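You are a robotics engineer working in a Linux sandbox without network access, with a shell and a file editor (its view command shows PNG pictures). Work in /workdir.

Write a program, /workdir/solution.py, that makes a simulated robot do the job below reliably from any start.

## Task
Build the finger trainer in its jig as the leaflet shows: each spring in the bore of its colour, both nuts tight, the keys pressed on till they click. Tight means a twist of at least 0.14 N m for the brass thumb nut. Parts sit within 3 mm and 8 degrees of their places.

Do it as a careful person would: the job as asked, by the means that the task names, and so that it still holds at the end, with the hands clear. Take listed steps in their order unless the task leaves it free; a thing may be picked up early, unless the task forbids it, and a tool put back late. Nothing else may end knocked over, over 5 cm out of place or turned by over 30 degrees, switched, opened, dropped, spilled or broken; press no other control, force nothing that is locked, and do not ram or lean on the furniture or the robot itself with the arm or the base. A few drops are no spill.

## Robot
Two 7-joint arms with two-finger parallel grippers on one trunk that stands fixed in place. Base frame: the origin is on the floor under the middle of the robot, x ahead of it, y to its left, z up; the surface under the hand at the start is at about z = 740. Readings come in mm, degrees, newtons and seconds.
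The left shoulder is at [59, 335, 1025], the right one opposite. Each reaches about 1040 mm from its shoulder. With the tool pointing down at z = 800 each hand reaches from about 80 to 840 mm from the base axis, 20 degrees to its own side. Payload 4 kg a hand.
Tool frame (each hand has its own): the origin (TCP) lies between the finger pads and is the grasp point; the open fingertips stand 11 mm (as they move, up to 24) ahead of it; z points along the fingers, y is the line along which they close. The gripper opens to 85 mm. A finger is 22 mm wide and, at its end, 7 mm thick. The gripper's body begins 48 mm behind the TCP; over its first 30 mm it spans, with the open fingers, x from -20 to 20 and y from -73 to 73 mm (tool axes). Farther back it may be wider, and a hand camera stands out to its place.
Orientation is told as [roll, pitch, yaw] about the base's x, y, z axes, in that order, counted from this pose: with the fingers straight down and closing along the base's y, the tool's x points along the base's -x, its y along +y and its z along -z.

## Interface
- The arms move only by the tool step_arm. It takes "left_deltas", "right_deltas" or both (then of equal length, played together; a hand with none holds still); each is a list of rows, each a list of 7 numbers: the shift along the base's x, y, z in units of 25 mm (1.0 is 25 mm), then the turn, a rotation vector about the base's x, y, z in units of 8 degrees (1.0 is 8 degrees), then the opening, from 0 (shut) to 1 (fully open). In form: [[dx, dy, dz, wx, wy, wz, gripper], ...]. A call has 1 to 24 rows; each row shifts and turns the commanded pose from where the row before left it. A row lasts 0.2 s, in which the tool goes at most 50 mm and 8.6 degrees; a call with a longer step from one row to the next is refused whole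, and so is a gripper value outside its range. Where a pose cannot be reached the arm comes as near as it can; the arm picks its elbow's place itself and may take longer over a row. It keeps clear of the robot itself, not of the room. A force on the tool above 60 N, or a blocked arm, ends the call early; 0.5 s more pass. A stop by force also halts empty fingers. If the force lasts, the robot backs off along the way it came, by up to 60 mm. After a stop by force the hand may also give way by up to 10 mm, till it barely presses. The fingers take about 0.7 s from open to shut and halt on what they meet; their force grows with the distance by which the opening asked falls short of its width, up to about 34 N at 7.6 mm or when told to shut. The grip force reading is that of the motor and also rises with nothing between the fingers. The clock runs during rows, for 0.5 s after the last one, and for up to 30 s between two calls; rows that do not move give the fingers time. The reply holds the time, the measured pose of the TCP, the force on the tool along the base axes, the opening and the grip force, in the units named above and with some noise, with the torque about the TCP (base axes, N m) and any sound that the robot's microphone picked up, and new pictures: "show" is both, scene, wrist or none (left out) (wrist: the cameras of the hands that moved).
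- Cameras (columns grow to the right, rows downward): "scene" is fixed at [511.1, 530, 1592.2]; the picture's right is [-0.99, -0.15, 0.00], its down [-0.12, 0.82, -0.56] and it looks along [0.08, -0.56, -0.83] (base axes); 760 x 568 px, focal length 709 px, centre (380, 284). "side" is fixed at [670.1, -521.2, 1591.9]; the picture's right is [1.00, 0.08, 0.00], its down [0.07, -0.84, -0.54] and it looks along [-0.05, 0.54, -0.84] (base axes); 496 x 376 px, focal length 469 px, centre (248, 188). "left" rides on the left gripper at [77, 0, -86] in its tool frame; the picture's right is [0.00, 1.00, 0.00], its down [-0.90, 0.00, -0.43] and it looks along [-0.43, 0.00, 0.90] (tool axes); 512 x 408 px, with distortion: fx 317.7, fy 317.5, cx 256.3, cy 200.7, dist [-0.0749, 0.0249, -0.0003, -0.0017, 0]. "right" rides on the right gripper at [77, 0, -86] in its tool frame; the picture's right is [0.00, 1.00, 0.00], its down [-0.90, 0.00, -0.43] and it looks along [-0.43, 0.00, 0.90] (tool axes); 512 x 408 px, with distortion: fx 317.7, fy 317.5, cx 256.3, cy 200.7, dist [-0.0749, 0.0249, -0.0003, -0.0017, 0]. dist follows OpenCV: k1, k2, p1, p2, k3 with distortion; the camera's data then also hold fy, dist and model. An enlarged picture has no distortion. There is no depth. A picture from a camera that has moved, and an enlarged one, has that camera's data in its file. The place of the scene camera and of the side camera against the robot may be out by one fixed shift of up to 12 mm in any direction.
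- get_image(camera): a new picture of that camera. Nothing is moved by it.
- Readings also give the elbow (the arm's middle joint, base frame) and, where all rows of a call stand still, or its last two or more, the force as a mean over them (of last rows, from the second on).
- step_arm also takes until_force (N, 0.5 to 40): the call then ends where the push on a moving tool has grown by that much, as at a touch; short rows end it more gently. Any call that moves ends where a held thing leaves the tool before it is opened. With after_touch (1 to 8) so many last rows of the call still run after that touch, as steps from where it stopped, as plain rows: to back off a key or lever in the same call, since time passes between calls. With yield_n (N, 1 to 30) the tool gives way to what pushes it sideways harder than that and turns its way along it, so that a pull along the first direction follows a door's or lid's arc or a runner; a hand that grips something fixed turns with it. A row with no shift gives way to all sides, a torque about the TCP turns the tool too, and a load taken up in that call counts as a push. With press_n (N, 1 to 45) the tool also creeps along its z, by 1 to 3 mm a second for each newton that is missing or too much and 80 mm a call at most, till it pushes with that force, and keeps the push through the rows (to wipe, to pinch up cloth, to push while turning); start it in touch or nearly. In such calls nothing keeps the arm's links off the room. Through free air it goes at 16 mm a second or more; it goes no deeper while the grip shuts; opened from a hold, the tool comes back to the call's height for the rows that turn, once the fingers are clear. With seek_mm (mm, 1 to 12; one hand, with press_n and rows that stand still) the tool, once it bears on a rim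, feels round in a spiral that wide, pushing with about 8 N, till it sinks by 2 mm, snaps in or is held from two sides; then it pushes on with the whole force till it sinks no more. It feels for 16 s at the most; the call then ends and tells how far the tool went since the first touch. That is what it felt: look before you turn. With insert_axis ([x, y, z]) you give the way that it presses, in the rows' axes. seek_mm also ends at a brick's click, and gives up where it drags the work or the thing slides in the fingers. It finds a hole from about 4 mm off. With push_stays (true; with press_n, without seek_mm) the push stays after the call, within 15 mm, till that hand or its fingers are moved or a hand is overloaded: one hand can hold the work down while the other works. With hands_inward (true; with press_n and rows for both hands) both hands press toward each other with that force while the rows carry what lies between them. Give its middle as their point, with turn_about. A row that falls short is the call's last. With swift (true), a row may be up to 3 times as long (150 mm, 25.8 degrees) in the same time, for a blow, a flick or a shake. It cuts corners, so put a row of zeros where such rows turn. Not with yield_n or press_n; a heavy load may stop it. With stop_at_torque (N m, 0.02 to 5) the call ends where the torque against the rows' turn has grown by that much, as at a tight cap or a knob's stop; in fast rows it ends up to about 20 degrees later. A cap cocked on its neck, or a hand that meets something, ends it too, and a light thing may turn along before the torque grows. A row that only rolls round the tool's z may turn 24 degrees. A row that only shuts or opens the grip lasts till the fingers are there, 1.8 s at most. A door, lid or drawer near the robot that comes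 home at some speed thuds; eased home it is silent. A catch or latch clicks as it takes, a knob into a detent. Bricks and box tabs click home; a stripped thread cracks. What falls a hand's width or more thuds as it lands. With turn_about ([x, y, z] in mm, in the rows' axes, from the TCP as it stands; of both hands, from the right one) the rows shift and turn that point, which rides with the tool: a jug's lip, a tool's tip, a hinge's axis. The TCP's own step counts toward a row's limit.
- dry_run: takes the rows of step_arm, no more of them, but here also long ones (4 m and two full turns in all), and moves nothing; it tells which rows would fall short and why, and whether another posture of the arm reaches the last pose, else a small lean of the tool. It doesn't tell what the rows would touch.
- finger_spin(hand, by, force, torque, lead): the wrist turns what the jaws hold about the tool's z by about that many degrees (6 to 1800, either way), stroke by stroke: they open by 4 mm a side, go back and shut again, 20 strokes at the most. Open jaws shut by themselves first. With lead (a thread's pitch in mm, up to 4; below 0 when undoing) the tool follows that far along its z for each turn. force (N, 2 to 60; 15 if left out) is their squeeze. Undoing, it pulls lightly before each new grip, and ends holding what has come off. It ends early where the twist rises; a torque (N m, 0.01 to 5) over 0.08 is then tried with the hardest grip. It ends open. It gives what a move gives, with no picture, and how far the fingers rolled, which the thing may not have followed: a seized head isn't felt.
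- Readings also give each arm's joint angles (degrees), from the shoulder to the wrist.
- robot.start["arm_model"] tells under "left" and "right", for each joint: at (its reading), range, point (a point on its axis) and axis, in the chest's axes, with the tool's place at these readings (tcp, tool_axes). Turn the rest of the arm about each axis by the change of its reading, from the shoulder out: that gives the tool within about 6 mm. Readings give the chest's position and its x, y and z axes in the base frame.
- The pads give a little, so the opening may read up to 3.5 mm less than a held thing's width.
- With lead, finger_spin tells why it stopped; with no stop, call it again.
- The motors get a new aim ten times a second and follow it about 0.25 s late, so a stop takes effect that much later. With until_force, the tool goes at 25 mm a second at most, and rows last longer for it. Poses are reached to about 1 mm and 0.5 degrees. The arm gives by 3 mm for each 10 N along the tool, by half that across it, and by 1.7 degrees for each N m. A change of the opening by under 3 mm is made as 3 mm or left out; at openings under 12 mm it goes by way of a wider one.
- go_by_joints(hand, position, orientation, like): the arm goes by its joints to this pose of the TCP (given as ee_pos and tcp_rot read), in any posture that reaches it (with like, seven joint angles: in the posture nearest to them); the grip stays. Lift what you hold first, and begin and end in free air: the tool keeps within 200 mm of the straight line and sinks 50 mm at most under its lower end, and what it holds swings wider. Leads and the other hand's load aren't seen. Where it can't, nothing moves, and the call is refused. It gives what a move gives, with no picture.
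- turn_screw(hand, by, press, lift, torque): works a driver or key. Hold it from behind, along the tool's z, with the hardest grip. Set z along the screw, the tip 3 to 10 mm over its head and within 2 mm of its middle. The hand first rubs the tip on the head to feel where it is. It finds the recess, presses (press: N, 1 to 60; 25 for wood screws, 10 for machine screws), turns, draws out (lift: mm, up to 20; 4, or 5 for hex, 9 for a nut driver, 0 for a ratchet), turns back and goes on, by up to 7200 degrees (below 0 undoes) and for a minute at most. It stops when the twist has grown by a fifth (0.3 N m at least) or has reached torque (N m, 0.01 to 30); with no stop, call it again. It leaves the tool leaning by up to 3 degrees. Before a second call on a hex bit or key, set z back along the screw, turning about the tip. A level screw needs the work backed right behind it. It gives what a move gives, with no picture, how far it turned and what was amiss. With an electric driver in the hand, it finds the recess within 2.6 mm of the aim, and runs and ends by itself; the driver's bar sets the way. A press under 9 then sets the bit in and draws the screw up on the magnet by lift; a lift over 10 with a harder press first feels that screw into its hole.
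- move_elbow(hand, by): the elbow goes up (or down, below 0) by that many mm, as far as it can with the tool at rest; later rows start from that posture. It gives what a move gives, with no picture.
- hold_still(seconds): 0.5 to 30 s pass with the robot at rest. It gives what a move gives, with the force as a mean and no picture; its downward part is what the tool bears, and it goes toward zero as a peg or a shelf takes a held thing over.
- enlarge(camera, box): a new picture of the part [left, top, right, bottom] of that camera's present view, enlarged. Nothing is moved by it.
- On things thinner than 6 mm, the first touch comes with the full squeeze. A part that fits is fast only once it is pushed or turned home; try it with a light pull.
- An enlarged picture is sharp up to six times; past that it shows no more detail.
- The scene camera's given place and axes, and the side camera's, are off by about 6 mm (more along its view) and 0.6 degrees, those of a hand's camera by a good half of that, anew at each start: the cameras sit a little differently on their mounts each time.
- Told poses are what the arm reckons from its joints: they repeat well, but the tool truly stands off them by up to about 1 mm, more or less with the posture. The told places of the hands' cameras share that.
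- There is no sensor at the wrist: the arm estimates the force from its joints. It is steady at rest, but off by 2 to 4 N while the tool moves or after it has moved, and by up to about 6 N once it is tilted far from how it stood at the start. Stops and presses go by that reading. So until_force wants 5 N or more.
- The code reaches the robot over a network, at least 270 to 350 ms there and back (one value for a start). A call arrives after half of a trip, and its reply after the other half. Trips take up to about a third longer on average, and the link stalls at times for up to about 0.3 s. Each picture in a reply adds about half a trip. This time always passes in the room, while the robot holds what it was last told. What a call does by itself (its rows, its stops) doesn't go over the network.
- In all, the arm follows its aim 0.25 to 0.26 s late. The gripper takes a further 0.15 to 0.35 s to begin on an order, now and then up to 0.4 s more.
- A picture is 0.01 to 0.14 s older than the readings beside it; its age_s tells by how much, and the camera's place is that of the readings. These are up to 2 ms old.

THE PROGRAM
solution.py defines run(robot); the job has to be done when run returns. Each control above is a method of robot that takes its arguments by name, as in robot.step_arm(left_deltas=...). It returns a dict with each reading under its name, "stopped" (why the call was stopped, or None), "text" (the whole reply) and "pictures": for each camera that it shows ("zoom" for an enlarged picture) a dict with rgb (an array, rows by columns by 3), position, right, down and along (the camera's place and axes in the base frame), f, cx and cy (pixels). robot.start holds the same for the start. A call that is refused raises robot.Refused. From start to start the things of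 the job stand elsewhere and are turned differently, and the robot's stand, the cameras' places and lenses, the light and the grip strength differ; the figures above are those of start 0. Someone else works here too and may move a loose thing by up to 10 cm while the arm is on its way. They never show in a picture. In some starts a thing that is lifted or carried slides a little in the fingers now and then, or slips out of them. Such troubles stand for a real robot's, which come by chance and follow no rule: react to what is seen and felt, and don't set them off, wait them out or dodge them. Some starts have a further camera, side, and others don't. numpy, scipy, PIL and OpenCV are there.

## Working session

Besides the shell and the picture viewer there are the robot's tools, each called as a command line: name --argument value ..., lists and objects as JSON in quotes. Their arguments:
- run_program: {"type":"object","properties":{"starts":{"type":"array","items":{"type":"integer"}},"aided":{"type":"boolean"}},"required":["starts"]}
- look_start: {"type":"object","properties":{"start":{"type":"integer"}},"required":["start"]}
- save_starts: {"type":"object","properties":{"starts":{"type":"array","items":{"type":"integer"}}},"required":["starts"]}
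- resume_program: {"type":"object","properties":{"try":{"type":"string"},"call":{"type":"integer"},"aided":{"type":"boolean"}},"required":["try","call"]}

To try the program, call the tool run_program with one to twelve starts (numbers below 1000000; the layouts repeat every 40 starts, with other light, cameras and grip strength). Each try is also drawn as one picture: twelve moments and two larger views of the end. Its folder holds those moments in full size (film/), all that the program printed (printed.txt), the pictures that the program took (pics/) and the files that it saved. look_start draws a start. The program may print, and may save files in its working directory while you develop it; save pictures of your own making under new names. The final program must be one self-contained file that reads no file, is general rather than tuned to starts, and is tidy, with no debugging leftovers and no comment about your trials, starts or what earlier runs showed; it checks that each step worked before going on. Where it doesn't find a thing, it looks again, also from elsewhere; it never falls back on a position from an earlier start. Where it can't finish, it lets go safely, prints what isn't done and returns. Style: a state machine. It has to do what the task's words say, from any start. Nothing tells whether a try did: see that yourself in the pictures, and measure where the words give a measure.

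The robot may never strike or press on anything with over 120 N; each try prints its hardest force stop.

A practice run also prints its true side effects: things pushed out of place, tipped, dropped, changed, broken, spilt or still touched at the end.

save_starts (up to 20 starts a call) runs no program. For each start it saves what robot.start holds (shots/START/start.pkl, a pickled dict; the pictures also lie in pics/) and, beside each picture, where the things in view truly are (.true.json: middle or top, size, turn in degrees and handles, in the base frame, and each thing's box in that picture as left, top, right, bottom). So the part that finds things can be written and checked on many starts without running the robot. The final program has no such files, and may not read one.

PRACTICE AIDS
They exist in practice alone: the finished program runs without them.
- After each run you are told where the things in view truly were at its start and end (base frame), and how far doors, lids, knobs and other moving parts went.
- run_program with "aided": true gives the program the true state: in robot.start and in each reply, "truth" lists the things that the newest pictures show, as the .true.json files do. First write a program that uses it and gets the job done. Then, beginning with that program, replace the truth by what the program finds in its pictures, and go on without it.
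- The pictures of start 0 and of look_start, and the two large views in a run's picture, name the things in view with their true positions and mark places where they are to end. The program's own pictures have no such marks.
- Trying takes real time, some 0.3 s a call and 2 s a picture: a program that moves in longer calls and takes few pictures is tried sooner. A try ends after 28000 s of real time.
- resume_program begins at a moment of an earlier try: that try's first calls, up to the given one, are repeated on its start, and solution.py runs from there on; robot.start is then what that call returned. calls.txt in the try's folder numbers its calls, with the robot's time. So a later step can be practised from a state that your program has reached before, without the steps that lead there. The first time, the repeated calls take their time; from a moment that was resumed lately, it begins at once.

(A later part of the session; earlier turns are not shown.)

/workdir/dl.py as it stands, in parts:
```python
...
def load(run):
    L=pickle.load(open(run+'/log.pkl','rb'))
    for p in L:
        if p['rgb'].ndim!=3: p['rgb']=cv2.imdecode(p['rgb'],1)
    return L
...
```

```bash
cd /workdir; cat src/z_dev.py; cat tr.py; python3 tr.py 052_start1045 0 70 | cut -c1-260
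```

```text
# ---- development harness
import pickle, time, io, base64, traceback, sys
np.set_printoptions(precision=2, suppress=True, linewidth=200)
KNOWN=('time','_ee_pos','_tcp_rot','_contact_force','_ft_torque','_grip_width','_grip_force','_joint angles','_elbow','chest','allow a turn','mean force','stopped')
LOG=[]
def say(*a): LOG.append(' '.join(map(str,a)))
class Spy:
    def __init__(s,robot):
        s.r=robot; s.start=robot.start; s.Refused=robot.Refused; s.log=[]; s.last=robot.start; s.tag=''; s.n=0; s.truth=robot.start.get('truth'); s.extra={'fits':[],'states':{}}; s.notes=[]
    def __getattr__(s,name):
        f=getattr(s.r,name)
        def call(**kw):
            try: r=f(**kw)
            except Exception as e: say('  REFUSED',name,e); s.n+=1; raise
            s.n+=1
            if r.get('truth'): s.truth=r['truth']
            if 'time' in r and name not in('enlarge','get_image'):
                s.last=r
                h=kw.get('hand') or ('left' if 'left_deltas' in kw else 'right')
                extra=[l for l in r['text'].split('\n') if not any(k in l.split(':')[0] for k in KNOWN)]
                o={k:v for k,v in kw.items() if 'deltas' not in k and k not in('hand','insert_axis','show')}
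                rows=kw.get(h+'_deltas'); d=''
                if rows: d=f"{len(rows)}x {(np.sum(rows,0)[:3]*25).round(1)}"
                say(f"  #{s.n} {r['time']:.1f} {h[0]} {name if name!='step_arm' else ''} {d} {o or ''} -> {r[h+'_ee_pos']} {r[h+'_tcp_rot']} F{r[h+'_contact_force']} w{r[h+'_grip_width']}",(r['stopped'] or '').split('; the commanded')[0],' | '.join(extra))
            for c,p in (r.get('pictures') or {}).items():
                if name=='step_arm': continue
                p['index']=len(s.log); q=dict(p); q['cam']=kw.get('camera',c); q['tag']=s.tag; q['call']=s.n; q['truth']=r.get('truth')
                q['rgb']=cv2.imencode('.jpg',p['rgb'],[cv2.IMWRITE_JPEG_QUALITY,97,cv2.IMWRITE_JPEG_SAMPLING_FACTOR,cv2.IMWRITE_JPEG_SAMPLING_FACTOR_444])[1]
                s.log.append(q)
            return r
        return call
    def save(s):
        pickle.dump(s.log,open('log.pkl','wb')); pickle.dump(s.extra,open('extra.pkl','wb')); open('trace.txt','w').write('\n'.join(LOG)+'\n')
def desc(T): return f"{T[:3,3]} yaw {heading(T[:3,0]):.1f} lean {np.degrees(T[:2,2]).round(1)}"
def six(T): return np.r_[T[:3,3],turn_vector(T[:3,:3])]
def named():
    G=globals(); N={k:v for k,v in G.items() if isinstance(v,(Kind,Grip,Seat,Pinch))}
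    N.update({'spring'+k:v for k,v in SPRINGS.items()}); N.update({f'step{i}':v for i,v in enumerate(STEPS)}); N.update({'state'+v.name:v for v in State})
    N.update({'class'+k:v for k,v in G.items() if isinstance(v,type) and v.__module__==Job.__module__})
    return N
def freeze(job,state):
    N={id(v):k for k,v in named().items()}; b=io.BytesIO()
    class P(pickle.Pickler):
        def persistent_id(s,o):
            if isinstance(o,Spy): return 'spy'
            if isinstance(o,dict) and ('text' in o and 'pictures' in o): return 'start'
            if isinstance(o,np.ndarray) and o.size>3000: return 'none'
            return N.get(id(o))
    P(b).dump((job,state)); return b.getvalue()
def thaw(blob,spy):
    N=dict(named(),spy=spy,start=spy.start,none=None)
    class U(pickle.Unpickler):
        def persistent_load(s,k): return N[k]
    return U(io.BytesIO(blob)).load()
def instrument(spy):
    G=globals(); init=View.__init__; fit=fit_outline; view=Arm.view
    def arm_view(arm,picture):
        v=view(arm,picture); v.index=picture.get('index')
        if v.index is not None: spy.log[v.index].update(mount=arm.mount,told=arm.told_mount,opening=v.opening,mat=arm.mat)
        return v
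    Arm.view=arm_view
    def fit2(sightings,guess,*a,**k):
        T,q=fit(sightings,guess,*a,**k); o=sightings[0][1].__name__
        for v,_ in sightings: spy.extra['fits'].append((getattr(v,'index',None),o,T,q))
        say(f"    fit{len(spy.extra['fits'])-1} pic{getattr(sightings[0][0],'index',None)} {o} {desc(T)} q{q:.2f}")
        return T,q
    G['fit_outline']=fit2
    ap=any_pose
    def ap2(views,kind,*a):
        G['fit_outline']=fit; r=ap(views,kind,*a); G['fit_outline']=fit2
        for v in views[1:2]: spy.extra['fits'].append((v.index,'body:'+kind.name,r[0] if r else a[0],float(bool(r))))
        say(f"    fit{len(spy.extra['fits'])-1} pic{views[1].index} any_pose lead",a[0][:3,3],[(apply(T,kind.middle).round(1).tolist(),round(tilt_of(T))) for T in r[:3]]); return r
    G['any_pose']=ap2
    rf=refit
    def rf2(views,kind,*a):
        n=len(spy.extra['fits']); r=rf(views,kind,*a); F=spy.extra['fits']; F[n:]=[(i,'body:'+kind.name,T,q) for i,o,T,q in F[n:]]; return r
    G['refit']=rf2
    ms=marks_shown
    def ms2(*a):
        r=ms(*a); LOG[-1]+=f" marks {r:.2f}"; return r
    G['marks_shown']=ms2
    hs=hold_seen
    def hs2(view,kind,waist,hold):
        r=hs(view,kind,waist,hold) 
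        if r is not None: say('    hold change',(apply(r,waist)-apply(hold,waist)),turn_vector(r[:3,:3]@hold[:3,:3].T))
        return r
    G['hold_seen']=hs2
    def wrapstate(state):
        f=getattr(Job,state.value)
        def g(job):
            if state in(State.NEXT_STEP,State.FIND,State.SEARCH,State.TIGHTEN,State.AIM,State.INSERT,State.LOST,State.PICK,State.CHECK,State.MEASURE,State.PUSH,State.SET_DOWN): spy.extra['states'].setdefault(spy.n,freeze(job,state))
            spy.tag=state.value+' '+(job.wanted.name if job.to_do else '')
            say(f"{state.name} [{job.step.text if job.to_do else ''}] call {spy.n} t={spy.last['time']:.0f}")
            t0=time.process_time(); r=f(job)
            if state in(State.FIND,State.SURVEY) and r in(State.PICK,State.SLIDE): say('    plan',None if job.plan.slide is None else desc(job.plan.slide@job.plan.part),desc(job.plan.part),'tilt %.0f'%tilt_of(job.plan.part),'rest',job.plan.rest,'w',job.plan.grip.width,job.plan.grip.opening,'crowd %.1f'%job.planner.crowding(job.plan.grasp,job.plan.grip.opening),job.plan.arm.name,attitude_angles(job.plan.grasp[:3,:3]),'flip',job.plan.flip,'stretch %.0f'%job.plan.arm.stretch(job.plan.grasp),'cpu %.1f'%(time.process_time()-t0))
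            if state in(State.INSERT,State.PRESS): say('    held at',(inverse(job.target)@job.arm.tool@job.plan.hold)[:3,3])
            usual={'FIND':'PICK SEARCH SURVEY','SURVEY':'PICK','SET_DOWN':'FIND','PICK':'AIM','AIM':'INSERT','INSERT':'RELEASE PRESS','CHECK':'NEXT_STEP MEASURE','MEASURE':'NEXT_STEP','TIGHTEN':'MEASURE'}.get(state.name)
            if usual and r.name not in usual and job.to_do and spy.n>20: spy.notes.append(f"{len(STEPS)-len(job.to_do)}:{state.name}>{r.name}@{spy.n}" if r is not State.SET_DOWN or state is not State.PICK else f"{len(STEPS)-len(job.to_do)}:({tilt_of(job.plan.part):.0f}>{job.plan.rest})")
            if spy.truth and job.to_do and state in(State.PICK,State.AIM,State.INSERT,State.CHECK,State.LOST,State.TIGHTEN,State.MEASURE,State.SURVEY,State.SLIDE):
                say('    TRUTH',[(t['centre'],t['yaw'],t['tilt']) for t in spy.truth if job.step.kind.name in t['name']])
            return r
        setattr(Job,state.value,g)
    for st in State:
        if st is not State.DONE: wrapstate(st)
def run(robot):
    spy=Spy(robot); instrument(spy); t0=time.time()
    try:
        if globals().get('BLOB'):
            job,state=thaw(base64.b64decode(BLOB),spy); spy.n=BLOBN
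        else: job,state=Job(spy),State.PREPARE
        if 'tweak' in globals(): state=tweak(job,state) or state
        job.run(state)
    except BaseException:
        say(traceback.format_exc()); raise
    finally:
        spy.save(); print(' '.join(spy.notes),f"| sim {spy.last['time']:.0f}s real {time.time()-t0:.0f}s calls {spy.n}")
import sys,glob,re
f=glob.glob('runs/'+sys.argv[1]+'*')[0]+'/trace.txt'; a,b=int(sys.argv[2]),int(sys.argv[3]); n=0
brief=len(sys.argv)>4
for l in open(f):
    m=re.match(r'\s+#(\d+)',l) or re.search(r'\] call (\d+)',l)
    if m: n=int(m.group(1))
    if a<=n<=b:
        if brief and (l.startswith('  #') and not any(k in l for k in ('stopped','heard','until','seek','spin'))): continue
        l=l.rstrip().replace('stopped in row','stop r').replace('the force on the tool changed by as much as was asked','FORCE').replace("{'until_force': ",'{uf ').replace(' lean [ 0. -0.]','').replace(' lean [-0. -0.]','').replace(' lean [-0.  0.]','').replace(' lean [0. 0.]','').replace('_outline','').replace('.0,',',').replace('.0]',']')
        print(re.sub(r' +',' ',l)[:int(sys.argv[5]) if len(sys.argv)>5 else 260])
PREPARE [put the frame in the jig] call 0 t=0
 #1 3.8 r 15x [ -19.2 -124.4 -83.8] -> [479.6, -340.4, 950.2] [0, 18.2, -90.3] F[-0.2, -0.1, -1.5] w85.3
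 #2 4.9 r 1x [0. 0. 0.] -> [479.6, -340, 950.1] [-0.1, 18.2, -90.2] F[-0.2, -0.1, -1.5] w85.3
 #5 8.0 r 1x [0. 0. 0.] -> [479.6, -340, 950.2] [-0.1, 18.2, -90.1] F[-0.3, -0.2, -1.5] w22.0
 fit2 pic0 <lambda> [-2.65 -0.77 2.98] yaw -0.2 lean [-0.2 0.2] q1.00
 #7 13.3 l 15x [ 2.9 78.6 -116.2] -> [479.5, 340.7, 950.1] [0, 17.9, 90] F[0.3, -2.2, 1.1] w85.3
 #8 14.4 l 1x [0. 0. 0.] -> [479.5, 340.4, 949.9] [0, 17.9, 89.9] F[0.3, -2.2, 1.1] w85.3
 #11 17.5 l 1x [0. 0. 0.] -> [479.5, 340.4, 950] [0, 17.9, 89.9] F[0.3, -2.3, 1] w22.3
 fit5 pic3 <lambda> [-2.72 -0.36 -1.5 ] yaw -0.0 lean [-0.1 -0.3] q0.99
SEARCH [put the frame in the jig] call 12 t=18
 #13 22.1 l 10x [ 209.7 -220.7 13.9] -> [688.9, 119.1, 963.2] [0, 17.9, 89.9] F[1.2, -1.1, 0.1] w22.3
FIND [put the frame in the jig] call 14 t=22
 #15 24.2 l 3x [ 9.6 -24.6 -39.9] -> [698.7, 94.5, 923.4] [0, 17.9, 89.9] F[0.8, -1.9, 1.5] w22.3
 fit6 pic8 jig [699.01 1.43 749.09] yaw 90.0 q0.85
 fit7 pic8 jig [699.01 1.43 749.09] yaw 90.0 q0.85 marks 0.33
 fit8 pic8 jig [698.98 1.26 749.85] yaw -90.0 q1.00
 fit9 pic8 jig [698.98 1.26 749.85] yaw -90.0 q1.00 marks 1.00
FIND [put the frame in the jig] call 17 t=24
SEARCH [put the frame in the jig] call 17 t=24
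 #18 28.8 l 7x [ -9.5 194.8 39.9] -> [689.1, 289.9, 963.8] [0, 17.9, 89.9] F[0.1, -1.3, 0.6] w22.3
FIND [put the frame in the jig] call 19 t=29
 #20 31.7 l 4x [ 61.6 -61.4 -40. ] -> [750.4, 227.7, 923.7] [-0.2, 18, 90.1] F[1, 0.9, -1] w22.3
 fit10 pic11 frame [827.82 144.46 740.07] yaw -103.7 q0.81
 fit11 pic11 frame [827.79 144.47 740.16] yaw -103.7 q0.81 marks 1.00
 plan None [827.79 144.47 740.16] yaw -103.7 tilt 0 rest None w 16.0 30 crowd 0.0 left [166.34 -22. -0. ] flip 0 stretch 670 cpu 1.3
PICK [put the frame in the jig] call 22 t=32
 #23 37.9 l 14x [ 86.3 -18.1 -89.5] -> [836.9, 211, 834.1] [0.1, 22.2, 166.6] F[0.6, -1.1, 1.7] w30.2
 fit12 pic12 frame [826.99 142.72 739.77] yaw -103.5 q0.94
 fit13 pic12 frame [826.96 142.69 739.67] yaw -103.5 q0.94 marks 1.00
 #25 41.5 l 8x [ 0.6 -1.2 -32. ] {uf 8} -> [837.6, 209.6, 802] [0.1, 22.2, 166.6] F[1.5, -0.1, 1.3] w30.2
 #26 43.2 l 1x [0. 0. 0.] -> [837.6, 209.4, 802.4] [0.1, 22.2, 166.6] F[1.4, 0, 2] w15.8
 #27 44.7 l 3x [ 0. 0. 32.] -> [837.3, 209.5, 834.1] [0, 22.1, 166.6] F[1.6, 0.8, -1.2] w15.8
 TRUTH [([829, 143, 807], -104, 0)]
AIM [put the frame in the jig] call 27 t=45
 #28 47.6 l 10x [-183.6 -141.4 42.4] -> [653.4, 67.3, 876.9] [0.2, 22.1, -180] F[-0.9, -0.5, -0.4] w15.8
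 fit14 pic13 frame [658.22 0.75 814.27] yaw -90.2 lean [ 0.7 -0.2] q0.90
 hold change [ 0.34 0.07 -0.32] [ 0.11 -0.65 0.09]
 fit15 pic14 jig [698.2 -0.4 749.66] yaw -89.9 q1.00
 TRUTH [([661, 1, 849], -90, 0)]
INSERT [put the frame in the jig] call 30 t=48
 #31 50.5 l 2x [ 39. -1. -25.9] -> [693.3, 66.7, 851.1] [0.3, 22.8, -179.5] F[0.5, 0.9, 0] w15.8
 #32 52.0 l 3x [ -0.1 0. -22.1] -> [692.6, 66.8, 828.8] [0.3, 22.8, -179.5] F[0.7, -0.3, -0.3] w15.8
 #33 54.3 l 7x [ 0. 0. -19.1] {uf 7} -> [692.9, 66.7, 812.3] [0.3, 22.8, -179.5] F[0.3, 0.4, 3.4] w15.8
 held at [0.14 0.31 0.61]
 TRUTH [([700, 0, 785], -90, 0)]
RELEASE [put the frame in the jig] call 33 t=54
 #34 55.8 l 1x [0. 0. 0.] -> [693.1, 66.9, 810.3] [0.3, 22.8, -179.5] F[0.6, -0.1, 0.9] w29.9
 #35 58.1 l 7x [-40.2 -0.2 64.4] -> [652.5, 67.3, 874.3] [0.3, 23, -180] F[0.8, -0.3, 1.2] w29.9
CHECK [put the frame in the jig] call 35 t=58
 fit16 pic15 frame_top [698.71 0.09 749.68] yaw -89.8 q0.91 marks 1.00
 TRUTH [([701, 0, 785], -90, 0)]
NEXT_STEP [put the frame in the jig] call 36 t=58
FIND [put in the blue spring] call 36 t=58
SEARCH [put in the blue spring] call 36 t=58
 #37 62.4 l 14x [-171.1 274.3 75. ] -> [480.7, 341.9, 949.1] [-0.1, 18.3, 89.9] F[1.2, 0, 1.4] w29.9
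 #38 65.5 r 10x [208.3 223.2 9.4] -> [687.5, -116.3, 958.5] [0.1, 17.8, -89.9] F[-0.7, -1.4, -2.3] w22.0
FIND [put in the blue spring] call 39 t=66
SEARCH [put in the blue spring] call 39 t=66
 #40 68.5 r 7x [ 0.1 -170.1 0.2] -> [687.1, -287.6, 958.2] [0.1, 17.8, -89.9] F[-0.3, -0.1, 1.4] w22.0
FIND [put in the blue spring] call 41 t=68
SEARCH [put in the blue spring] call 41 t=68
 #42 71.4 r 6x [ 0.2 -169.9 0.3] -> [687.1, -457.3, 959.2] [0.1, 17.8, -89.9] F[0.6, -0.7, -2.3] w22.0
FIND [put in the blue spring] call 43 t=71
SEARCH [put in the blue spring] call 43 t=71
 #44 74.9 r 9x [-207.8 117. -9.5] -> [479.7, -340.6, 949.8] [0.2, 17.8, -89.9] F[0.9, -0.5, -1.8] w22.0
 #45 77.9 l 10x [ 209.6 -220.5 14. ] -> [690.2, 121.3, 963.6] [0, 18.2, 90] F[1.5, 0.2, 0.2] w29.9
FIND [put in the blue spring] call 46 t=78
SEARCH [put in the blue spring] call 46 t=78
 #47 81.7 l 11x [ 0.1 339.9 0.1] -> [690.5, 461.4, 963.1] [-0.1, 18.2, 89.9] F[1.2, -1.1, -0.8] w29.9
FIND [put in the blue spring] call 48 t=82
 #49 84.2 l 4x [ 2.5 -59.1 -39.8] -> [692.8, 402.5, 923.5] [-0.1, 18.1, 89.9] F[0.4, -0.8, -0.9] w29.9
 fit17 pic22 spring [692.25 317.47 755.9 ] yaw -0.0 q0.73 marks 1.00
 plan None [692.25 317.47 755.9 ] yaw 90.0 tilt 0 rest None w 12.7 30 crowd 0.0 left [ 90. -18. 0.] flip 180 stretch 641 cpu 0.2
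PICK [put in the blue spring] call 51 t=84
 #52 87.7 l 6x [ 0.6 -76.9 -82.5] -> [693.4, 325.3, 840.9] [-0.1, 18.1, 89.9] F[0.9, -1.1, 1.9] w29.9
 fit18 pic23 spring [692.22 317.55 756.03] yaw 90.0 q0.87 marks 1.00
 #54 91.0 l 8x [ -0.3 -1.5 -31.7] {uf 8} -> [693.2, 323.7, 809.2] [-0.1, 18.1, 89.9] F[1.6, 0.3, 0.3] w29.9
 #55 93.2 l 1x [0. 0. 0.] -> [693.1, 323.6, 809] [-0.1, 18.1, 89.9] F[1.6, 0.3, 0.4] w13.3
 #56 94.7 l 3x [ 0. 0. 32.] -> [692.7, 323.6, 841.9] [-0.1, 18.1, 89.9] F[0.7, -1.4, -0.3] w13.3
 TRUTH [([693, 316, 809], -67, 1)]
AIM [put in the blue spring] call 56 t=95
 #57 97.0 l 7x [ 4. -200.8 19.4] -> [697.6, 123.2, 861.4] [-0.2, 18, 90] F[-0.2, -0.3, 0.1] w13.3
 #58 98.7 l 7x [ 2.7 -141.8 25.7] -> [700, 49.2, 886.8] [0.1, 18.1, 90.5] F[1.1, -0.1, 0.9] w13.3 left hand out of reach, approached as far as the arm can: row 4 (row 4: joint 1 at its end (1 is at the shoulder); short by 11.0 mm and 0.0 degrees)
 fit19 pic24 spring [698.89 42.21 833.92] yaw 90.5 lean [-0.2 -0.6] q0.76
 hold change [ 0.57 -0.29 0.13] [ 0.22 -0.54 0.07]
 fit20 pic25 bore [699.8 -31.8 749.74] yaw -89.8 q1.00
 TRUTH [([700, 42, 854], -67, 1)]
INSERT [put in the blue spring] call 60 t=99
 #61 101.2 l 3x [ 1. -74. -35.3] -> [699.6, 47.4, 886] [0.1, 18.1, 90.4] F[0.8, 0, 0.4] w13.3 left hand out of reach, approached as far as the arm can: row 1 (row 1: joint 1 at its end (1 is at the shoulder); short by 26.0 mm and 0.0 degrees)
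 #62 102.6 l 8x [ 1.4 -72.2 -46.5] -> [699.6, 46.1, 885.3] [0.1, 18.1, 90.5] F[0.4, 0.1, 1.5] w13.3 left hand out of reach, approached as far as the arm can: row 1 (row 1: joint 1 at its end (1 is at the shoulder); short by 11.0 mm and 0.0 degrees)
 REFUSED step_arm row 1 steps farther than a row can; nothing moved
GIVE_UP [put in the blue spring] call 63 t=103
 #64 106.5 l 13x [ -6.2 278.5 -44.5] -> [693.6, 324.2, 840.8] [-0.1, 18.6, 89.9] F[-1.2, -0.3, -0.5] w13.3
 fit21 pic26 spring [692.49 317.27 788.71] yaw 90.0 lean [-0.6 0.6] q0.89
 hold change [-0.03 0.23 -0.67] [0.21 0.71 0.07]
 #66 108.2 l 1x [ 0.2 -0.3 -26.6] -> [693.5, 324.6, 814.7] [0.2, 18.3, 90] F[-0.4, -1.3, 0.1] w13.3
 #67 110.2 l 4x [ 0.1 -0.2 -9.2] {uf 6} -> [694, 323.8, 808.6] [0.2, 18.2, 89.9] F[-0.6, -1.4, 0.2] w13.3 stop r 4 (left hand): FORCE
 #68 111.7 l 1x [0. 0. 0.] -> [693, 323.9, 808.9] [0.2, 18.2, 89.9] F[-0.5, -1.7, -0.3] w26.3
 #69 113.2 l 3x [ 0. 0. 32.] -> [693.3, 323.9, 841.2] [0.2, 18.2, 89.9] F[-0.4, -0.3, -1.1] w26.3
FINISH [put in the blue spring] call 69 t=113
 #70 116.0 l 10x [-212. 15.9 109.3] -> [480.9, 340.5, 950.2] [0, 17.9, 89.9] F[1.2, -1, 1] w26.3
```

```bash
cd /workdir; grep -l "out of reach" runs/*/trace.txt | wc -l; ls runs | wc -l; grep -h -o "out of reach.*" runs/*/trace.txt | sed 's/[0-9]\+\(\.[0-9]\+\)\? mm/N mm/g; s/rows\? [0-9, -]*/row /g' | cut -c1-170 | sort | uniq -c | sort -rn | head -30; grep -c "out of reach" runs/*/trace.txt | grep -v ":0" | tail -40
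```

```text
9
166
      4 out of reach, approached as far as the arm can: row (row : the arm would meet the other arm; short by N mm and 0.0 degrees)
      3 out of reach, approached as far as the arm can: row (row : joint 1 at its end (1 is at the shoulder); short by N mm and 0.0 degrees)
      2 out of reach, approached as far as the arm can: row (row : joint 6, 7 at its end (1 is at the shoulder); short by N mm and 3.0 degrees)
      2 out of reach, approached as far as the arm can: row (row : joint 4 at its end (1 is at the shoulder); short by N mm and 5.0 degrees)
      2 out of reach, approached as far as the arm can: row (row : joint 4 at its end (1 is at the shoulder); short by N mm and 0.0 degrees)
      1 out of reach, approached as far as the arm can: row (row : joint 4 at its end (1 is at the shoulder); short by N mm and 3.0 degrees)
      1 out of reach, approached as far as the arm can: row (row : joint 4 at its end (1 is at the shoulder); short by N mm and 1.0 degrees)
runs/021_start1/trace.txt:1
runs/021_start6/trace.txt:1
runs/030_start109/trace.txt:3
runs/033_start20/trace.txt:2
runs/033_start4/trace.txt:2
runs/038_start35/trace.txt:1
runs/038_start44/trace.txt:1
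runs/038_start61/trace.txt:1
runs/052_start1045/trace.txt:3
```

```bash
cd /workdir; ls runs/052_start1045; sed -n 50,66p runs/052_start1045/calls.txt | cut -c1-400; python3 - <<'E'
import pickle,glob
f=sorted(glob.glob('shots/*/start.pkl'))[0]
s=pickle.load(open(f,'rb'))
for k,v in s['arm_model']['left'].items(): print(k,v)
for k,v in s['arm_model']['right'].items(): print(k,v)
import numpy as np
for f in sorted(glob.glob('shots/*/start.pkl'))[:40]:
    s=pickle.load(open(f,'rb')); print(f.split('/')[1],s['left_joint angles'],s['right_joint angles'],s['chest position'])
E
grep -h "out of reach" runs/*/trace.txt | cut -c1-330
```

```text
calls.txt
extra.pkl
film
film.png
log.pkl
pics
printed.txt
solution.py
trace.txt
50 84.6 s get_image
51 85.3 s enlarge
52 87.7 s step_arm
53 88.3 s enlarge
54 91.0 s step_arm
55 93.2 s step_arm
56 94.7 s step_arm
57 97.0 s step_arm
58 98.7 s step_arm
59 99.3 s enlarge
60 99.9 s enlarge
61 101.2 s step_arm
62 102.6 s step_arm
63 106.5 s step_arm
64 106.8 s enlarge
65 108.2 s step_arm
66 110.2 s step_arm
at [-13.16, 32.04, -49.0, 84.54, 24.54, 74.54, 141.98]
range [[-175.0, 175.0], [-126.0, 126.0], [-175.0, 175.0], [2.0, 145.0], [-175.0, 175.0], [-117.0, 117.0], [-175.0, 175.0]]
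point [[60.0, 330.0, -128.4], [58.8, 335.2, 0.0], [166.0, 366.9, 178.3], [271.6, 387.3, 359.2], [426.9, 258.5, 306.4], [507.2, 195.4, 278.3], [507.2, 195.2, 110.8]]
axis [[0.0, 0.0, -1.0], [-0.2277, 0.9737, 0.0], [0.5165, 0.1208, 0.8477], [0.4736, 0.7845, -0.4003], [0.7593, -0.594, -0.2657], [0.6161, 0.7876, 0.0], [0.0006, -0.0005, -1.0]]
slides [False, False, False, False, False, False, False]
tcp [507.3, 195.1, -31.2]
tool_axes [[-1.0, 0.0002, -0.0006], [0.0002, 1.0, -0.0005], [0.0006, -0.0005, -1.0]]
at [-2.22, 32.61, -40.62, 76.55, 20.87, 78.15, 142.08]
range [[-175.0, 175.0], [-126.0, 126.0], [-175.0, 175.0], [2.0, 145.0], [-175.0, 175.0], [-117.0, 117.0], [-175.0, 175.0]]
point [[60.0, -330.0, -128.4], [59.8, -335.4, 0.0], [172.9, -346.1, 177.2], [282.9, -345.5, 356.6], [440.3, -214.7, 316.8], [521.8, -150.6, 295.4], [522.0, -149.8, 127.9]]
axis [[0.0, 0.0, 1.0], [0.0387, 0.9993, 0.0], [-0.5386, 0.0209, -0.8423], [-0.5186, 0.7797, 0.3509], [-0.7711, -0.6038, 0.202], [-0.6162, 0.7876, 0.0022], [-0.0013, -0.0038, 1.0]]
slides [False, False, False, False, False, False, False]
tcp [522.1, -149.3, -14.1]
tool_axes [[-1.0, -0.0021, -0.0013], [-0.0021, 1.0, 0.0038], [0.0013, 0.0038, -1.0]]
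0 [-13.2, 32.0, -49.0, 84.5, 24.5, 74.5, 142.0] [-2.2, 32.6, -40.6, 76.6, 20.9, 78.1, 142.1] [0.0, 0.2, 1024.7]
1 [-6.1, 21.3, -26.4, 85.7, 9.6, 75.2, 158.8] [-23.3, 31.6, -63.7, 79.3, 28.1, 85.9, 141.3] [0.0, -0.1, 1024.9]
10 [-29.1, 26.2, -58.9, 86.3, 22.6, 80.2, 149.0] [-13.5, 32.0, -50.8, 82.3, 24.9, 77.3, 141.5] [0.1, 0.1, 1024.8]
107 [-52.9, 24.2, -6.3, 81.9, 2.6, 74.1, -133.6] [-7.0, 32.7, -44.4, 80.8, 23.0, 75.8, 141.6] [-0.0, 0.1, 1024.6]
11 [-28.7, 35.3, -71.8, 84.2, 33.6, 84.4, 137.0] [-3.9, 18.6, -41.8, 80.9, 12.4, 85.0, 142.5] [0.2, 0.0, 1024.8]
12 [-7.1, 27.9, -37.9, 81.8, 17.2, 76.2, 148.3] [-7.7, 18.1, -45.0, 82.3, 12.8, 84.8, 143.0] [0.1, -0.2, 1024.8]
13 [-8.3, 21.2, -27.1, 89.9, 10.0, 71.3, 159.5] [-11.1, 16.9, -46.0, 85.6, 12.2, 82.6, 144.7] [-0.0, -0.1, 1024.7]
14 [-28.0, 26.4, -58.7, 84.9, 22.6, 81.4, 148.7] [-8.5, 32.6, -44.9, 82.8, 23.3, 74.0, 141.7] [0.1, 0.0, 1024.9]
147 [-23.6, 37.4, -50.8, 79.1, 28.9, 76.9, 152.3] [-14.0, 16.9, -48.5, 87.2, 12.7, 81.6, 144.9] [-0.1, 0.1, 1024.9]
15 [-29.8, 32.8, -49.4, 83.1, 25.1, 75.6, 158.7] [-11.5, 29.1, -47.0, 78.0, 21.1, 81.8, 145.2] [-0.1, -0.0, 1024.8]
16 [-35.9, 27.8, -53.7, 92.5, 23.3, 71.7, 157.8] [-1.5, 31.6, -40.1, 73.1, 19.8, 82.0, 143.1] [0.2, -0.1, 1024.8]
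164 [-23.9, 34.5, -68.1, 79.8, 31.8, 86.4, 137.6] [-7.9, 31.1, -46.9, 74.6, 22.3, 83.5, 142.7] [-0.1, 0.1, 1024.7]
17 [-7.2, 25.2, -35.5, 79.9, 14.6, 79.4, 151.7] [-5.2, 19.4, -43.8, 82.8, 13.5, 83.2, 141.5] [0.1, 0.1, 1024.9]
18 [-16.7, 22.7, -39.6, 88.0, 14.7, 74.7, 155.3] [3.0, 22.7, -37.8, 84.6, 14.0, 77.5, 138.3] [0.2, -0.1, 1024.7]
187 [-18.2, 26.8, -48.1, 85.3, 20.2, 76.8, 148.6] [-2.9, 20.0, -41.5, 84.2, 13.3, 80.8, 141.0] [-0.0, -0.2, 1024.7]
19 [-23.5, 41.0, -70.6, 86.9, 39.0, 79.8, 130.4] [-15.3, 32.1, -51.4, 84.8, 25.5, 75.2, 141.6] [-0.0, -0.1, 1024.8]
2 [-10.5, 31.5, -45.6, 83.6, 22.8, 74.4, 142.9] [-4.5, 30.8, -41.4, 76.2, 20.1, 80.2, 143.8] [0.2, -0.1, 1024.8]
20 [-35.1, 44.0, -68.2, 78.8, 40.4, 83.5, 148.7] [15.5, 21.5, -22.8, 78.7, 8.3, 81.4, 141.9] [0.0, -0.1, 1025.0]
204 [-31.8, 31.6, -66.2, 90.5, 29.4, 77.3, 142.2] [5.7, 21.7, -34.4, 81.8, 12.3, 80.2, 139.7] [-0.0, 0.1, 1024.7]
21 [-29.8, 22.6, -57.2, 80.7, 19.0, 86.8, 153.7] [-9.3, 31.5, -47.6, 78.1, 23.2, 80.2, 142.2] [-0.1, -0.1, 1024.7]
22 [-9.1, 24.8, -35.4, 84.2, 14.5, 75.5, 152.6] [-27.1, 31.8, -67.7, 80.1, 29.2, 87.0, 141.2] [-0.1, -0.1, 1024.8]
227 [-53.1, 24.7, -6.7, 83.8, 2.9, 71.6, -133.9] [-2.9, 31.4, -38.8, 78.7, 19.6, 76.5, 143.8] [0.0, 0.1, 1024.8]
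23 [-29.7, 31.5, -56.8, 78.3, 26.1, 83.8, 154.2] [0.5, 32.1, -37.4, 74.4, 19.1, 79.8, 143.1] [-0.0, 0.1, 1024.9]
24 [-1.8, 12.2, -29.0, 86.6, 5.9, 82.8, 152.6] [-10.2, 32.2, -48.0, 80.4, 23.9, 77.8, 141.5] [0.0, 0.1, 1024.7]
25 [-15.6, 28.7, -48.9, 82.7, 21.7, 78.4, 145.8] [-3.5, 32.5, -41.0, 78.4, 21.1, 76.8, 142.3] [0.1, 0.2, 1024.7]
26 [-36.2, 26.3, -66.9, 85.0, 24.1, 84.5, 149.2] [11.4, 21.8, -28.5, 78.1, 10.3, 82.7, 140.5] [-0.1, 0.0, 1024.8]
27 [-41.1, 32.3, -75.0, 92.8, 31.8, 79.7, 142.3] [-7.3, 31.4, -46.5, 74.9, 22.4, 82.9, 142.4] [0.2, -0.1, 1024.9]
28 [-13.2, 29.3, -46.4, 83.6, 21.4, 76.2, 145.4] [-16.5, 31.2, -53.2, 82.5, 24.9, 78.6, 142.4] [0.1, 0.2, 1024.8]
29 [-27.6, 24.5, -57.5, 80.2, 20.5, 86.5, 151.3] [-15.7, 28.2, -50.5, 78.6, 21.5, 82.9, 146.0] [0.0, -0.1, 1024.9]
3 [-20.0, 29.8, -57.1, 79.8, 24.8, 83.5, 143.7] [-2.1, 20.1, -41.7, 81.3, 13.3, 83.5, 140.7] [0.1, -0.1, 1024.8]
30 [-15.3, 18.0, -32.8, 85.5, 9.8, 79.4, 162.0] [-0.7, 19.3, -38.7, 82.3, 12.0, 82.6, 142.1] [0.1, 0.1, 1024.8]
31 [-25.5, 38.3, -71.1, 85.3, 36.3, 82.2, 133.5] [-18.4, 30.4, -54.8, 82.0, 24.8, 80.2, 143.3] [0.0, 0.1, 1024.7]
32 [-36.8, 30.4, -70.2, 90.1, 28.9, 80.0, 144.0] [-8.8, 31.1, -46.2, 78.4, 22.2, 79.6, 142.9] [0.0, 0.1, 1024.7]
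33 [-8.2, 28.7, -40.5, 81.2, 18.6, 77.0, 146.9] [0.3, 34.4, -39.9, 75.7, 21.6, 77.5, 140.4] [0.0, 0.1, 1024.7]
34 [-38.5, 31.5, -72.3, 91.5, 30.4, 79.5, 142.9] [-10.7, 32.4, -47.8, 82.4, 24.2, 75.8, 141.5] [-0.0, -0.1, 1024.7]
35 [-6.6, 26.6, -37.3, 78.5, 16.0, 80.1, 149.5] [-14.3, 30.8, -49.4, 83.6, 23.6, 76.4, 143.4] [0.1, -0.1, 1024.8]
36 [-28.9, 32.2, -49.2, 83.5, 24.6, 75.5, 157.9] [-10.7, 31.1, -48.9, 77.4, 23.2, 81.6, 142.6] [-0.0, 0.2, 1024.8]
37 [-4.5, 19.6, -22.0, 86.4, 7.5, 75.5, 161.8] [-21.8, 33.7, -59.6, 86.9, 29.4, 76.3, 139.3] [0.0, 0.1, 1024.7]
38 [-30.9, 28.2, -60.2, 91.7, 25.2, 74.9, 146.9] [-5.9, 19.2, -43.8, 84.4, 13.3, 81.6, 141.8] [-0.1, -0.1, 1024.8]
39 [-16.7, 22.1, -39.6, 86.5, 14.3, 76.5, 155.9] [-0.6, 33.1, -40.1, 74.6, 20.8, 79.6, 141.7] [0.2, 0.1, 1024.8]
  #101 164.3 l  14x [-175.2  273.5   73.3]  -> [527.9, 262.5, 933.1] [-0.2, 19.3, 115.2] F[0.6, 1.1, 0.9] w25.9  left hand out of reach, approached as far as the arm can: row 10 (row 10: joint 6, 7 at its end (1 is at the shoulder); short by 10.0 mm and 3.0 degrees)
  #101 164.6 l  14x [-173.3  273.7   73.3]  -> [527.8, 261.8, 934.0] [0.1, 19.0, 115.3] F[0.7, 0.5, 1.7] w26.0  left hand out of reach, approached as far as the arm can: row 10 (row 10: joint 6, 7 at its end (1 is at the shoulder); short by 10.0 mm and 3.0 degrees)
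  #358 918.4 r  1x [ 4.5  2.5 -0.2]  -> [694.4, 7.8, 878.9] [0.4, 0.2, -90.2] F[-1.7, -1.1, -0.6] w0.0  right hand out of reach, approached as far as the arm can: row 1 (row 1: joint 4 at its end (1 is at the shoulder); short by 7.0 mm and 0.0 degrees)
  #363 926.1 r  1x [3.7 2.2 0.3]  -> [696.0, 7.8, 864.2] [0.1, 0.0, -89.8] F[-1.3, -2.0, -1.4] w0.0  right hand out of reach, approached as far as the arm can: row 1 (row 1: joint 4 at its end (1 is at the shoulder); short by 6.0 mm and 0.0 degrees)
  #563 1243.4 r  7x [-61.4 -58.5 -16.7]  -> [330.8, -315.0, 893.5] [20.7, 15.1, -84.1] F[-2.3, -0.7, -0.3] w0.0  right hand out of reach, approached as far as the arm can: row 6 (row 6: joint 4 at its end (1 is at the shoulder); short by 7.0 mm and 3.0 degrees)
  #431 730.4 r  22x [ -62.6 -109.1   21.9]  -> [455.2, 71.1, 862.3] [-0.1, -37.0, -89.8] F[1.3, -0.8, -0.9] w8.1  right hand out of reach, approached as far as the arm can: row 20 (row 20: the arm would meet the other arm; short by 21.0 mm and 0.0 degrees)
  #432 731.5 r  3x [  5.3   7.6 -70.8]  -> [455.1, 71.1, 862.7] [-0.2, -36.9, -89.7] F[1.1, -1.3, -0.7] w8.1  right hand out of reach, approached as far as the arm can: row 1 (row 1: the arm would meet the other arm; short by 24.0 mm and 0.0 degrees)
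  #465 743.5 r  23x [-217.7 -174.5    4.5]  -> [454.1, 69.8, 861.0] [0.3, -37.1, -90.3] F[-1.8, 3.0, 0.0] w8.0  right hand out of reach, approached as far as the arm can: row 21 (row 21: the arm would meet the other arm; short by 20.0 mm and 0.0 degrees)
  #466 744.5 r  3x [  6.3   8.9 -71.2]  -> [454.2, 69.7, 860.7] [0.3, -37.0, -90.3] F[-1.8, 2.8, -0.2] w8.0  right hand out of reach, approached as far as the arm can: row 1 (row 1: the arm would meet the other arm; short by 24.0 mm and 0.0 degrees)
  #445 683.5 l  7x [-62.7  59.8 -17.5]  -> [297.4, 268.5, 901.9] [-14.1, 10.4, 87.6] F[-2.1, 0.2, 0.0] w17.7  left hand out of reach, approached as far as the arm can: row 4 (row 4: joint 4 at its end (1 is at the shoulder); short by 3.0 mm and 1.0 degrees)
  #321 487.3 l  7x [-63.5  60.7 -16.6]  -> [294.6, 259.9, 904.5] [-14.5, 11.0, 87.1] F[-0.5, -0.2, -1.3] w17.6  left hand out of reach, approached as far as the arm can: row 5 (row 5: joint 4 at its end (1 is at the shoulder); short by 15.0 mm and 5.0 degrees)
  #404 619.4 r  7x [-63.8 -61.2 -19. ]  -> [294.3, -270.1, 905.4] [14.2, 10.4, -87.1] F[0.4, 0.8, 1.4] w38.4  right hand out of reach, approached as far as the arm can: row 5 (row 5: joint 4 at its end (1 is at the shoulder); short by 15.0 mm and 5.0 degrees)
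  #58 98.7 l  7x [   2.7 -141.8   25.7]  -> [700.0, 49.2, 886.8] [0.1, 18.1, 90.5] F[1.1, -0.1, 0.9] w13.3  left hand out of reach, approached as far as the arm can: row 4 (row 4: joint 1 at its end (1 is at the shoulder); short by 11.0 mm and 0.0 degrees)
  #61 101.2 l  3x [  1.  -74.  -35.3]  -> [699.6, 47.4, 886.0] [0.1, 18.1, 90.4] F[0.8, 0.0, 0.4] w13.3  left hand out of reach, approached as far as the arm can: row 1 (row 1: joint 1 at its end (1 is at the shoulder); short by 26.0 mm and 0.0 degrees)
  #62 102.6 l  8x [  1.4 -72.2 -46.5]  -> [699.6, 46.1, 885.3] [0.1, 18.1, 90.5] F[0.4, 0.1, 1.5] w13.3  left hand out of reach, approached as far as the arm can: row 1 (row 1: joint 1 at its end (1 is at the shoulder); short by 11.0 mm and 0.0 degrees)
```

```bash
cd /workdir; cat src/a_geometry.py; cat mkstate.py; cat build.sh; cat ed.py
```

```text
"""Builds the finger trainer in its jig, in the leaflet's order.

The steps are: the frame, four springs by their colours, four plungers, the guide
plate, two nuts spun on and tightened, and four keys pressed on till they click.

Parts are found with the hands' cameras, first by colour and then by fitting their
outlines.  For each one, the state machine in Job goes through

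    FIND -> PICK -> AIM -> INSERT (-> PRESS) -> RELEASE -> CHECK (-> MEASURE)

and a nut is made tight by TIGHTEN -> MEASURE.  A part that has gone is looked for
again (LOST, SEARCH); one that has fallen is looked at from three sides (SURVEY) and
stood up or brought within reach (SET_DOWN, SLIDE) before it is taken anew.
"""

from collections import Counter
from dataclasses import dataclass, replace
from enum import Enum
from functools import cache
from itertools import islice, product, takewhile
from typing import Callable

import cv2
import numpy as np
from scipy.ndimage import gaussian_filter1d
from scipy.spatial.transform import Rotation

# ----------------------------------------------------------------------------
# Geometry.  Lengths are in mm, angles in degrees, poses are 4 x 4 matrices.
# ----------------------------------------------------------------------------

X, Y, Z = np.eye(3)
FINGERS_DOWN = np.diag([-1.0, 1.0, -1.0])


def turn(axis, degrees):
    return Rotation.from_rotvec(unit(axis) * degrees, degrees=True).as_matrix()


def turn_vector(matrix):
    return Rotation.from_matrix(matrix).as_rotvec(degrees=True)


def unit(vector):
    vector = np.asarray(vector, float)
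    return vector / (np.linalg.norm(vector, axis=-1, keepdims=True) + 1e-12)


def norm(vector):
    return float(np.linalg.norm(vector))


def pose(place=(0, 0, 0), axes=None):
    matrix = np.eye(4)
    matrix[:3, 3] = place
    if axes is not None:
        matrix[:3, :3] = axes
    return matrix


def small_pose(six):
    return pose(six[:3], Rotation.from_rotvec(six[3:], degrees=True).as_matrix())


def step_between(start, end):
    """The shift and the turn vector, in the base's axes, from one pose to another."""
    return np.r_[end[:3, 3] - start[:3, 3], turn_vector(end[:3, :3] @ start[:3, :3].T)]


def stepped(start, step):
    return pose(start[:3, 3] + step[:3], small_pose(step)[:3, :3] @ start[:3, :3])


def inverse(matrix):
    return np.linalg.inv(matrix)


def apply(matrix, points):
    return np.asarray(points, float) @ matrix[:3, :3].T + matrix[:3, 3]


def apply_each(matrices, points):
    return np.einsum("cij,nj->cni", matrices[:, :3, :3], points) + matrices[:, None, :3, 3]


def place_of(matrix):
    return matrix[:3, 3].copy()


def shifted(matrix, shift):
    return pose(shift) @ matrix


def heading(vector):
    return float(np.degrees(np.arctan2(vector[1], vector[0])))


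def wrap(degrees):
    return (degrees + 180.0) % 360.0 - 180.0


def angle_between(a, b):
    return float(np.degrees(np.arccos(np.clip(unit(a) @ unit(b), -1, 1))))


def tilt_of(matrix):
    return angle_between(matrix[:3, 2], Z)


def attitude(yaw, pitch=0.0, roll=0.0):
    """Tool axes.  The pitch, about the closing line, leans the wrist to the camera's side."""
    return turn(Z, yaw) @ turn(X, roll) @ turn(Y, -pitch) @ FINGERS_DOWN


def closing_along(way, pitch):
    """Tool axes in which the fingers close along a direction."""
    return attitude(heading(way) - 90, pitch, 90 - angle_between(way, Z))


def attitude_angles(axes):
    x, y, z = (axes @ FINGERS_DOWN).T
    return np.degrees([np.arctan2(-y[0], y[1]), np.arctan2(x[2], z[2]), np.arcsin(np.clip(y[2], -1, 1))])


def tool_angles(tool):
    """What a reading calls the orientation of a pose."""
    return Rotation.from_matrix(tool[:3, :3] @ FINGERS_DOWN).as_euler("xyz", degrees=True)


def corners(where, half_length, half_width, height, foot=0.0):
    return apply(where, list(product((-half_length, half_length), (-half_width, half_width), (foot, height))))


def box_distance(points, where, half_length, half_width, height):
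    """How far each point lies outside a box that stands on the table; below 0 inside."""
    local = apply(inverse(where), points)
    beyond = np.stack([abs(local[..., 0]) - half_length, abs(local[..., 1]) - half_width,
                       local[..., 2] - height], -1)
    return np.linalg.norm(np.maximum(beyond, 0), axis=-1) + np.minimum(beyond.max(-1), 0)


def hidden_by(eye, points, where, low, high):
    """Which of the lines of sight from the eye to the points pass through a box."""
    start = apply(inverse(where), eye)
    rays = apply(inverse(where), points) - start
    rays = np.where(np.abs(rays) < 1e-6, 1e-6, rays)
    a, b = (np.array(low) - start) / rays, (np.array(high) - start) / rays
    enter, leave = np.minimum(a, b).max(-1), np.maximum(a, b).min(-1)
    return (enter < leave) & (enter < 1) & (leave > 0)
import sys,glob,pickle,base64
E=pickle.load(open(glob.glob('runs/'+sys.argv[1]+'*')[0]+'/extra.pkl','rb')); n=int(sys.argv[2])
open('state.py','w').write(f"BLOB={base64.b64encode(E['states'][n])!r}\nBLOBN={n}\n")
#!/bin/bash
# build.sh [extra files]: development build
cat src/[a-y]_*.py src/z_dev.py "$@" > solution.py
cat src/[a-y]_*.py src/z_dev.py > core.py
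python3 -c "import solution"
def sub(p,a,b):
    p='src/'+p if not p.startswith('src/') else p
    import glob; p=glob.glob(p+'*')[0]
    s=open(p).read(); assert s.count(a)==1,(p,s.count(a),a); open(p,'w').write(s.replace(a,b))
def between(p,a,b,new):
    import glob; p=glob.glob('src/'+p+'*')[0]
    s=open(p).read(); assert s.count(a)==1,(p,s.count(a),a); i=s.index(a); j=s.index(b,i+1) if b else len(s); open(p,'w').write(s[:i]+new+s[j:])
```

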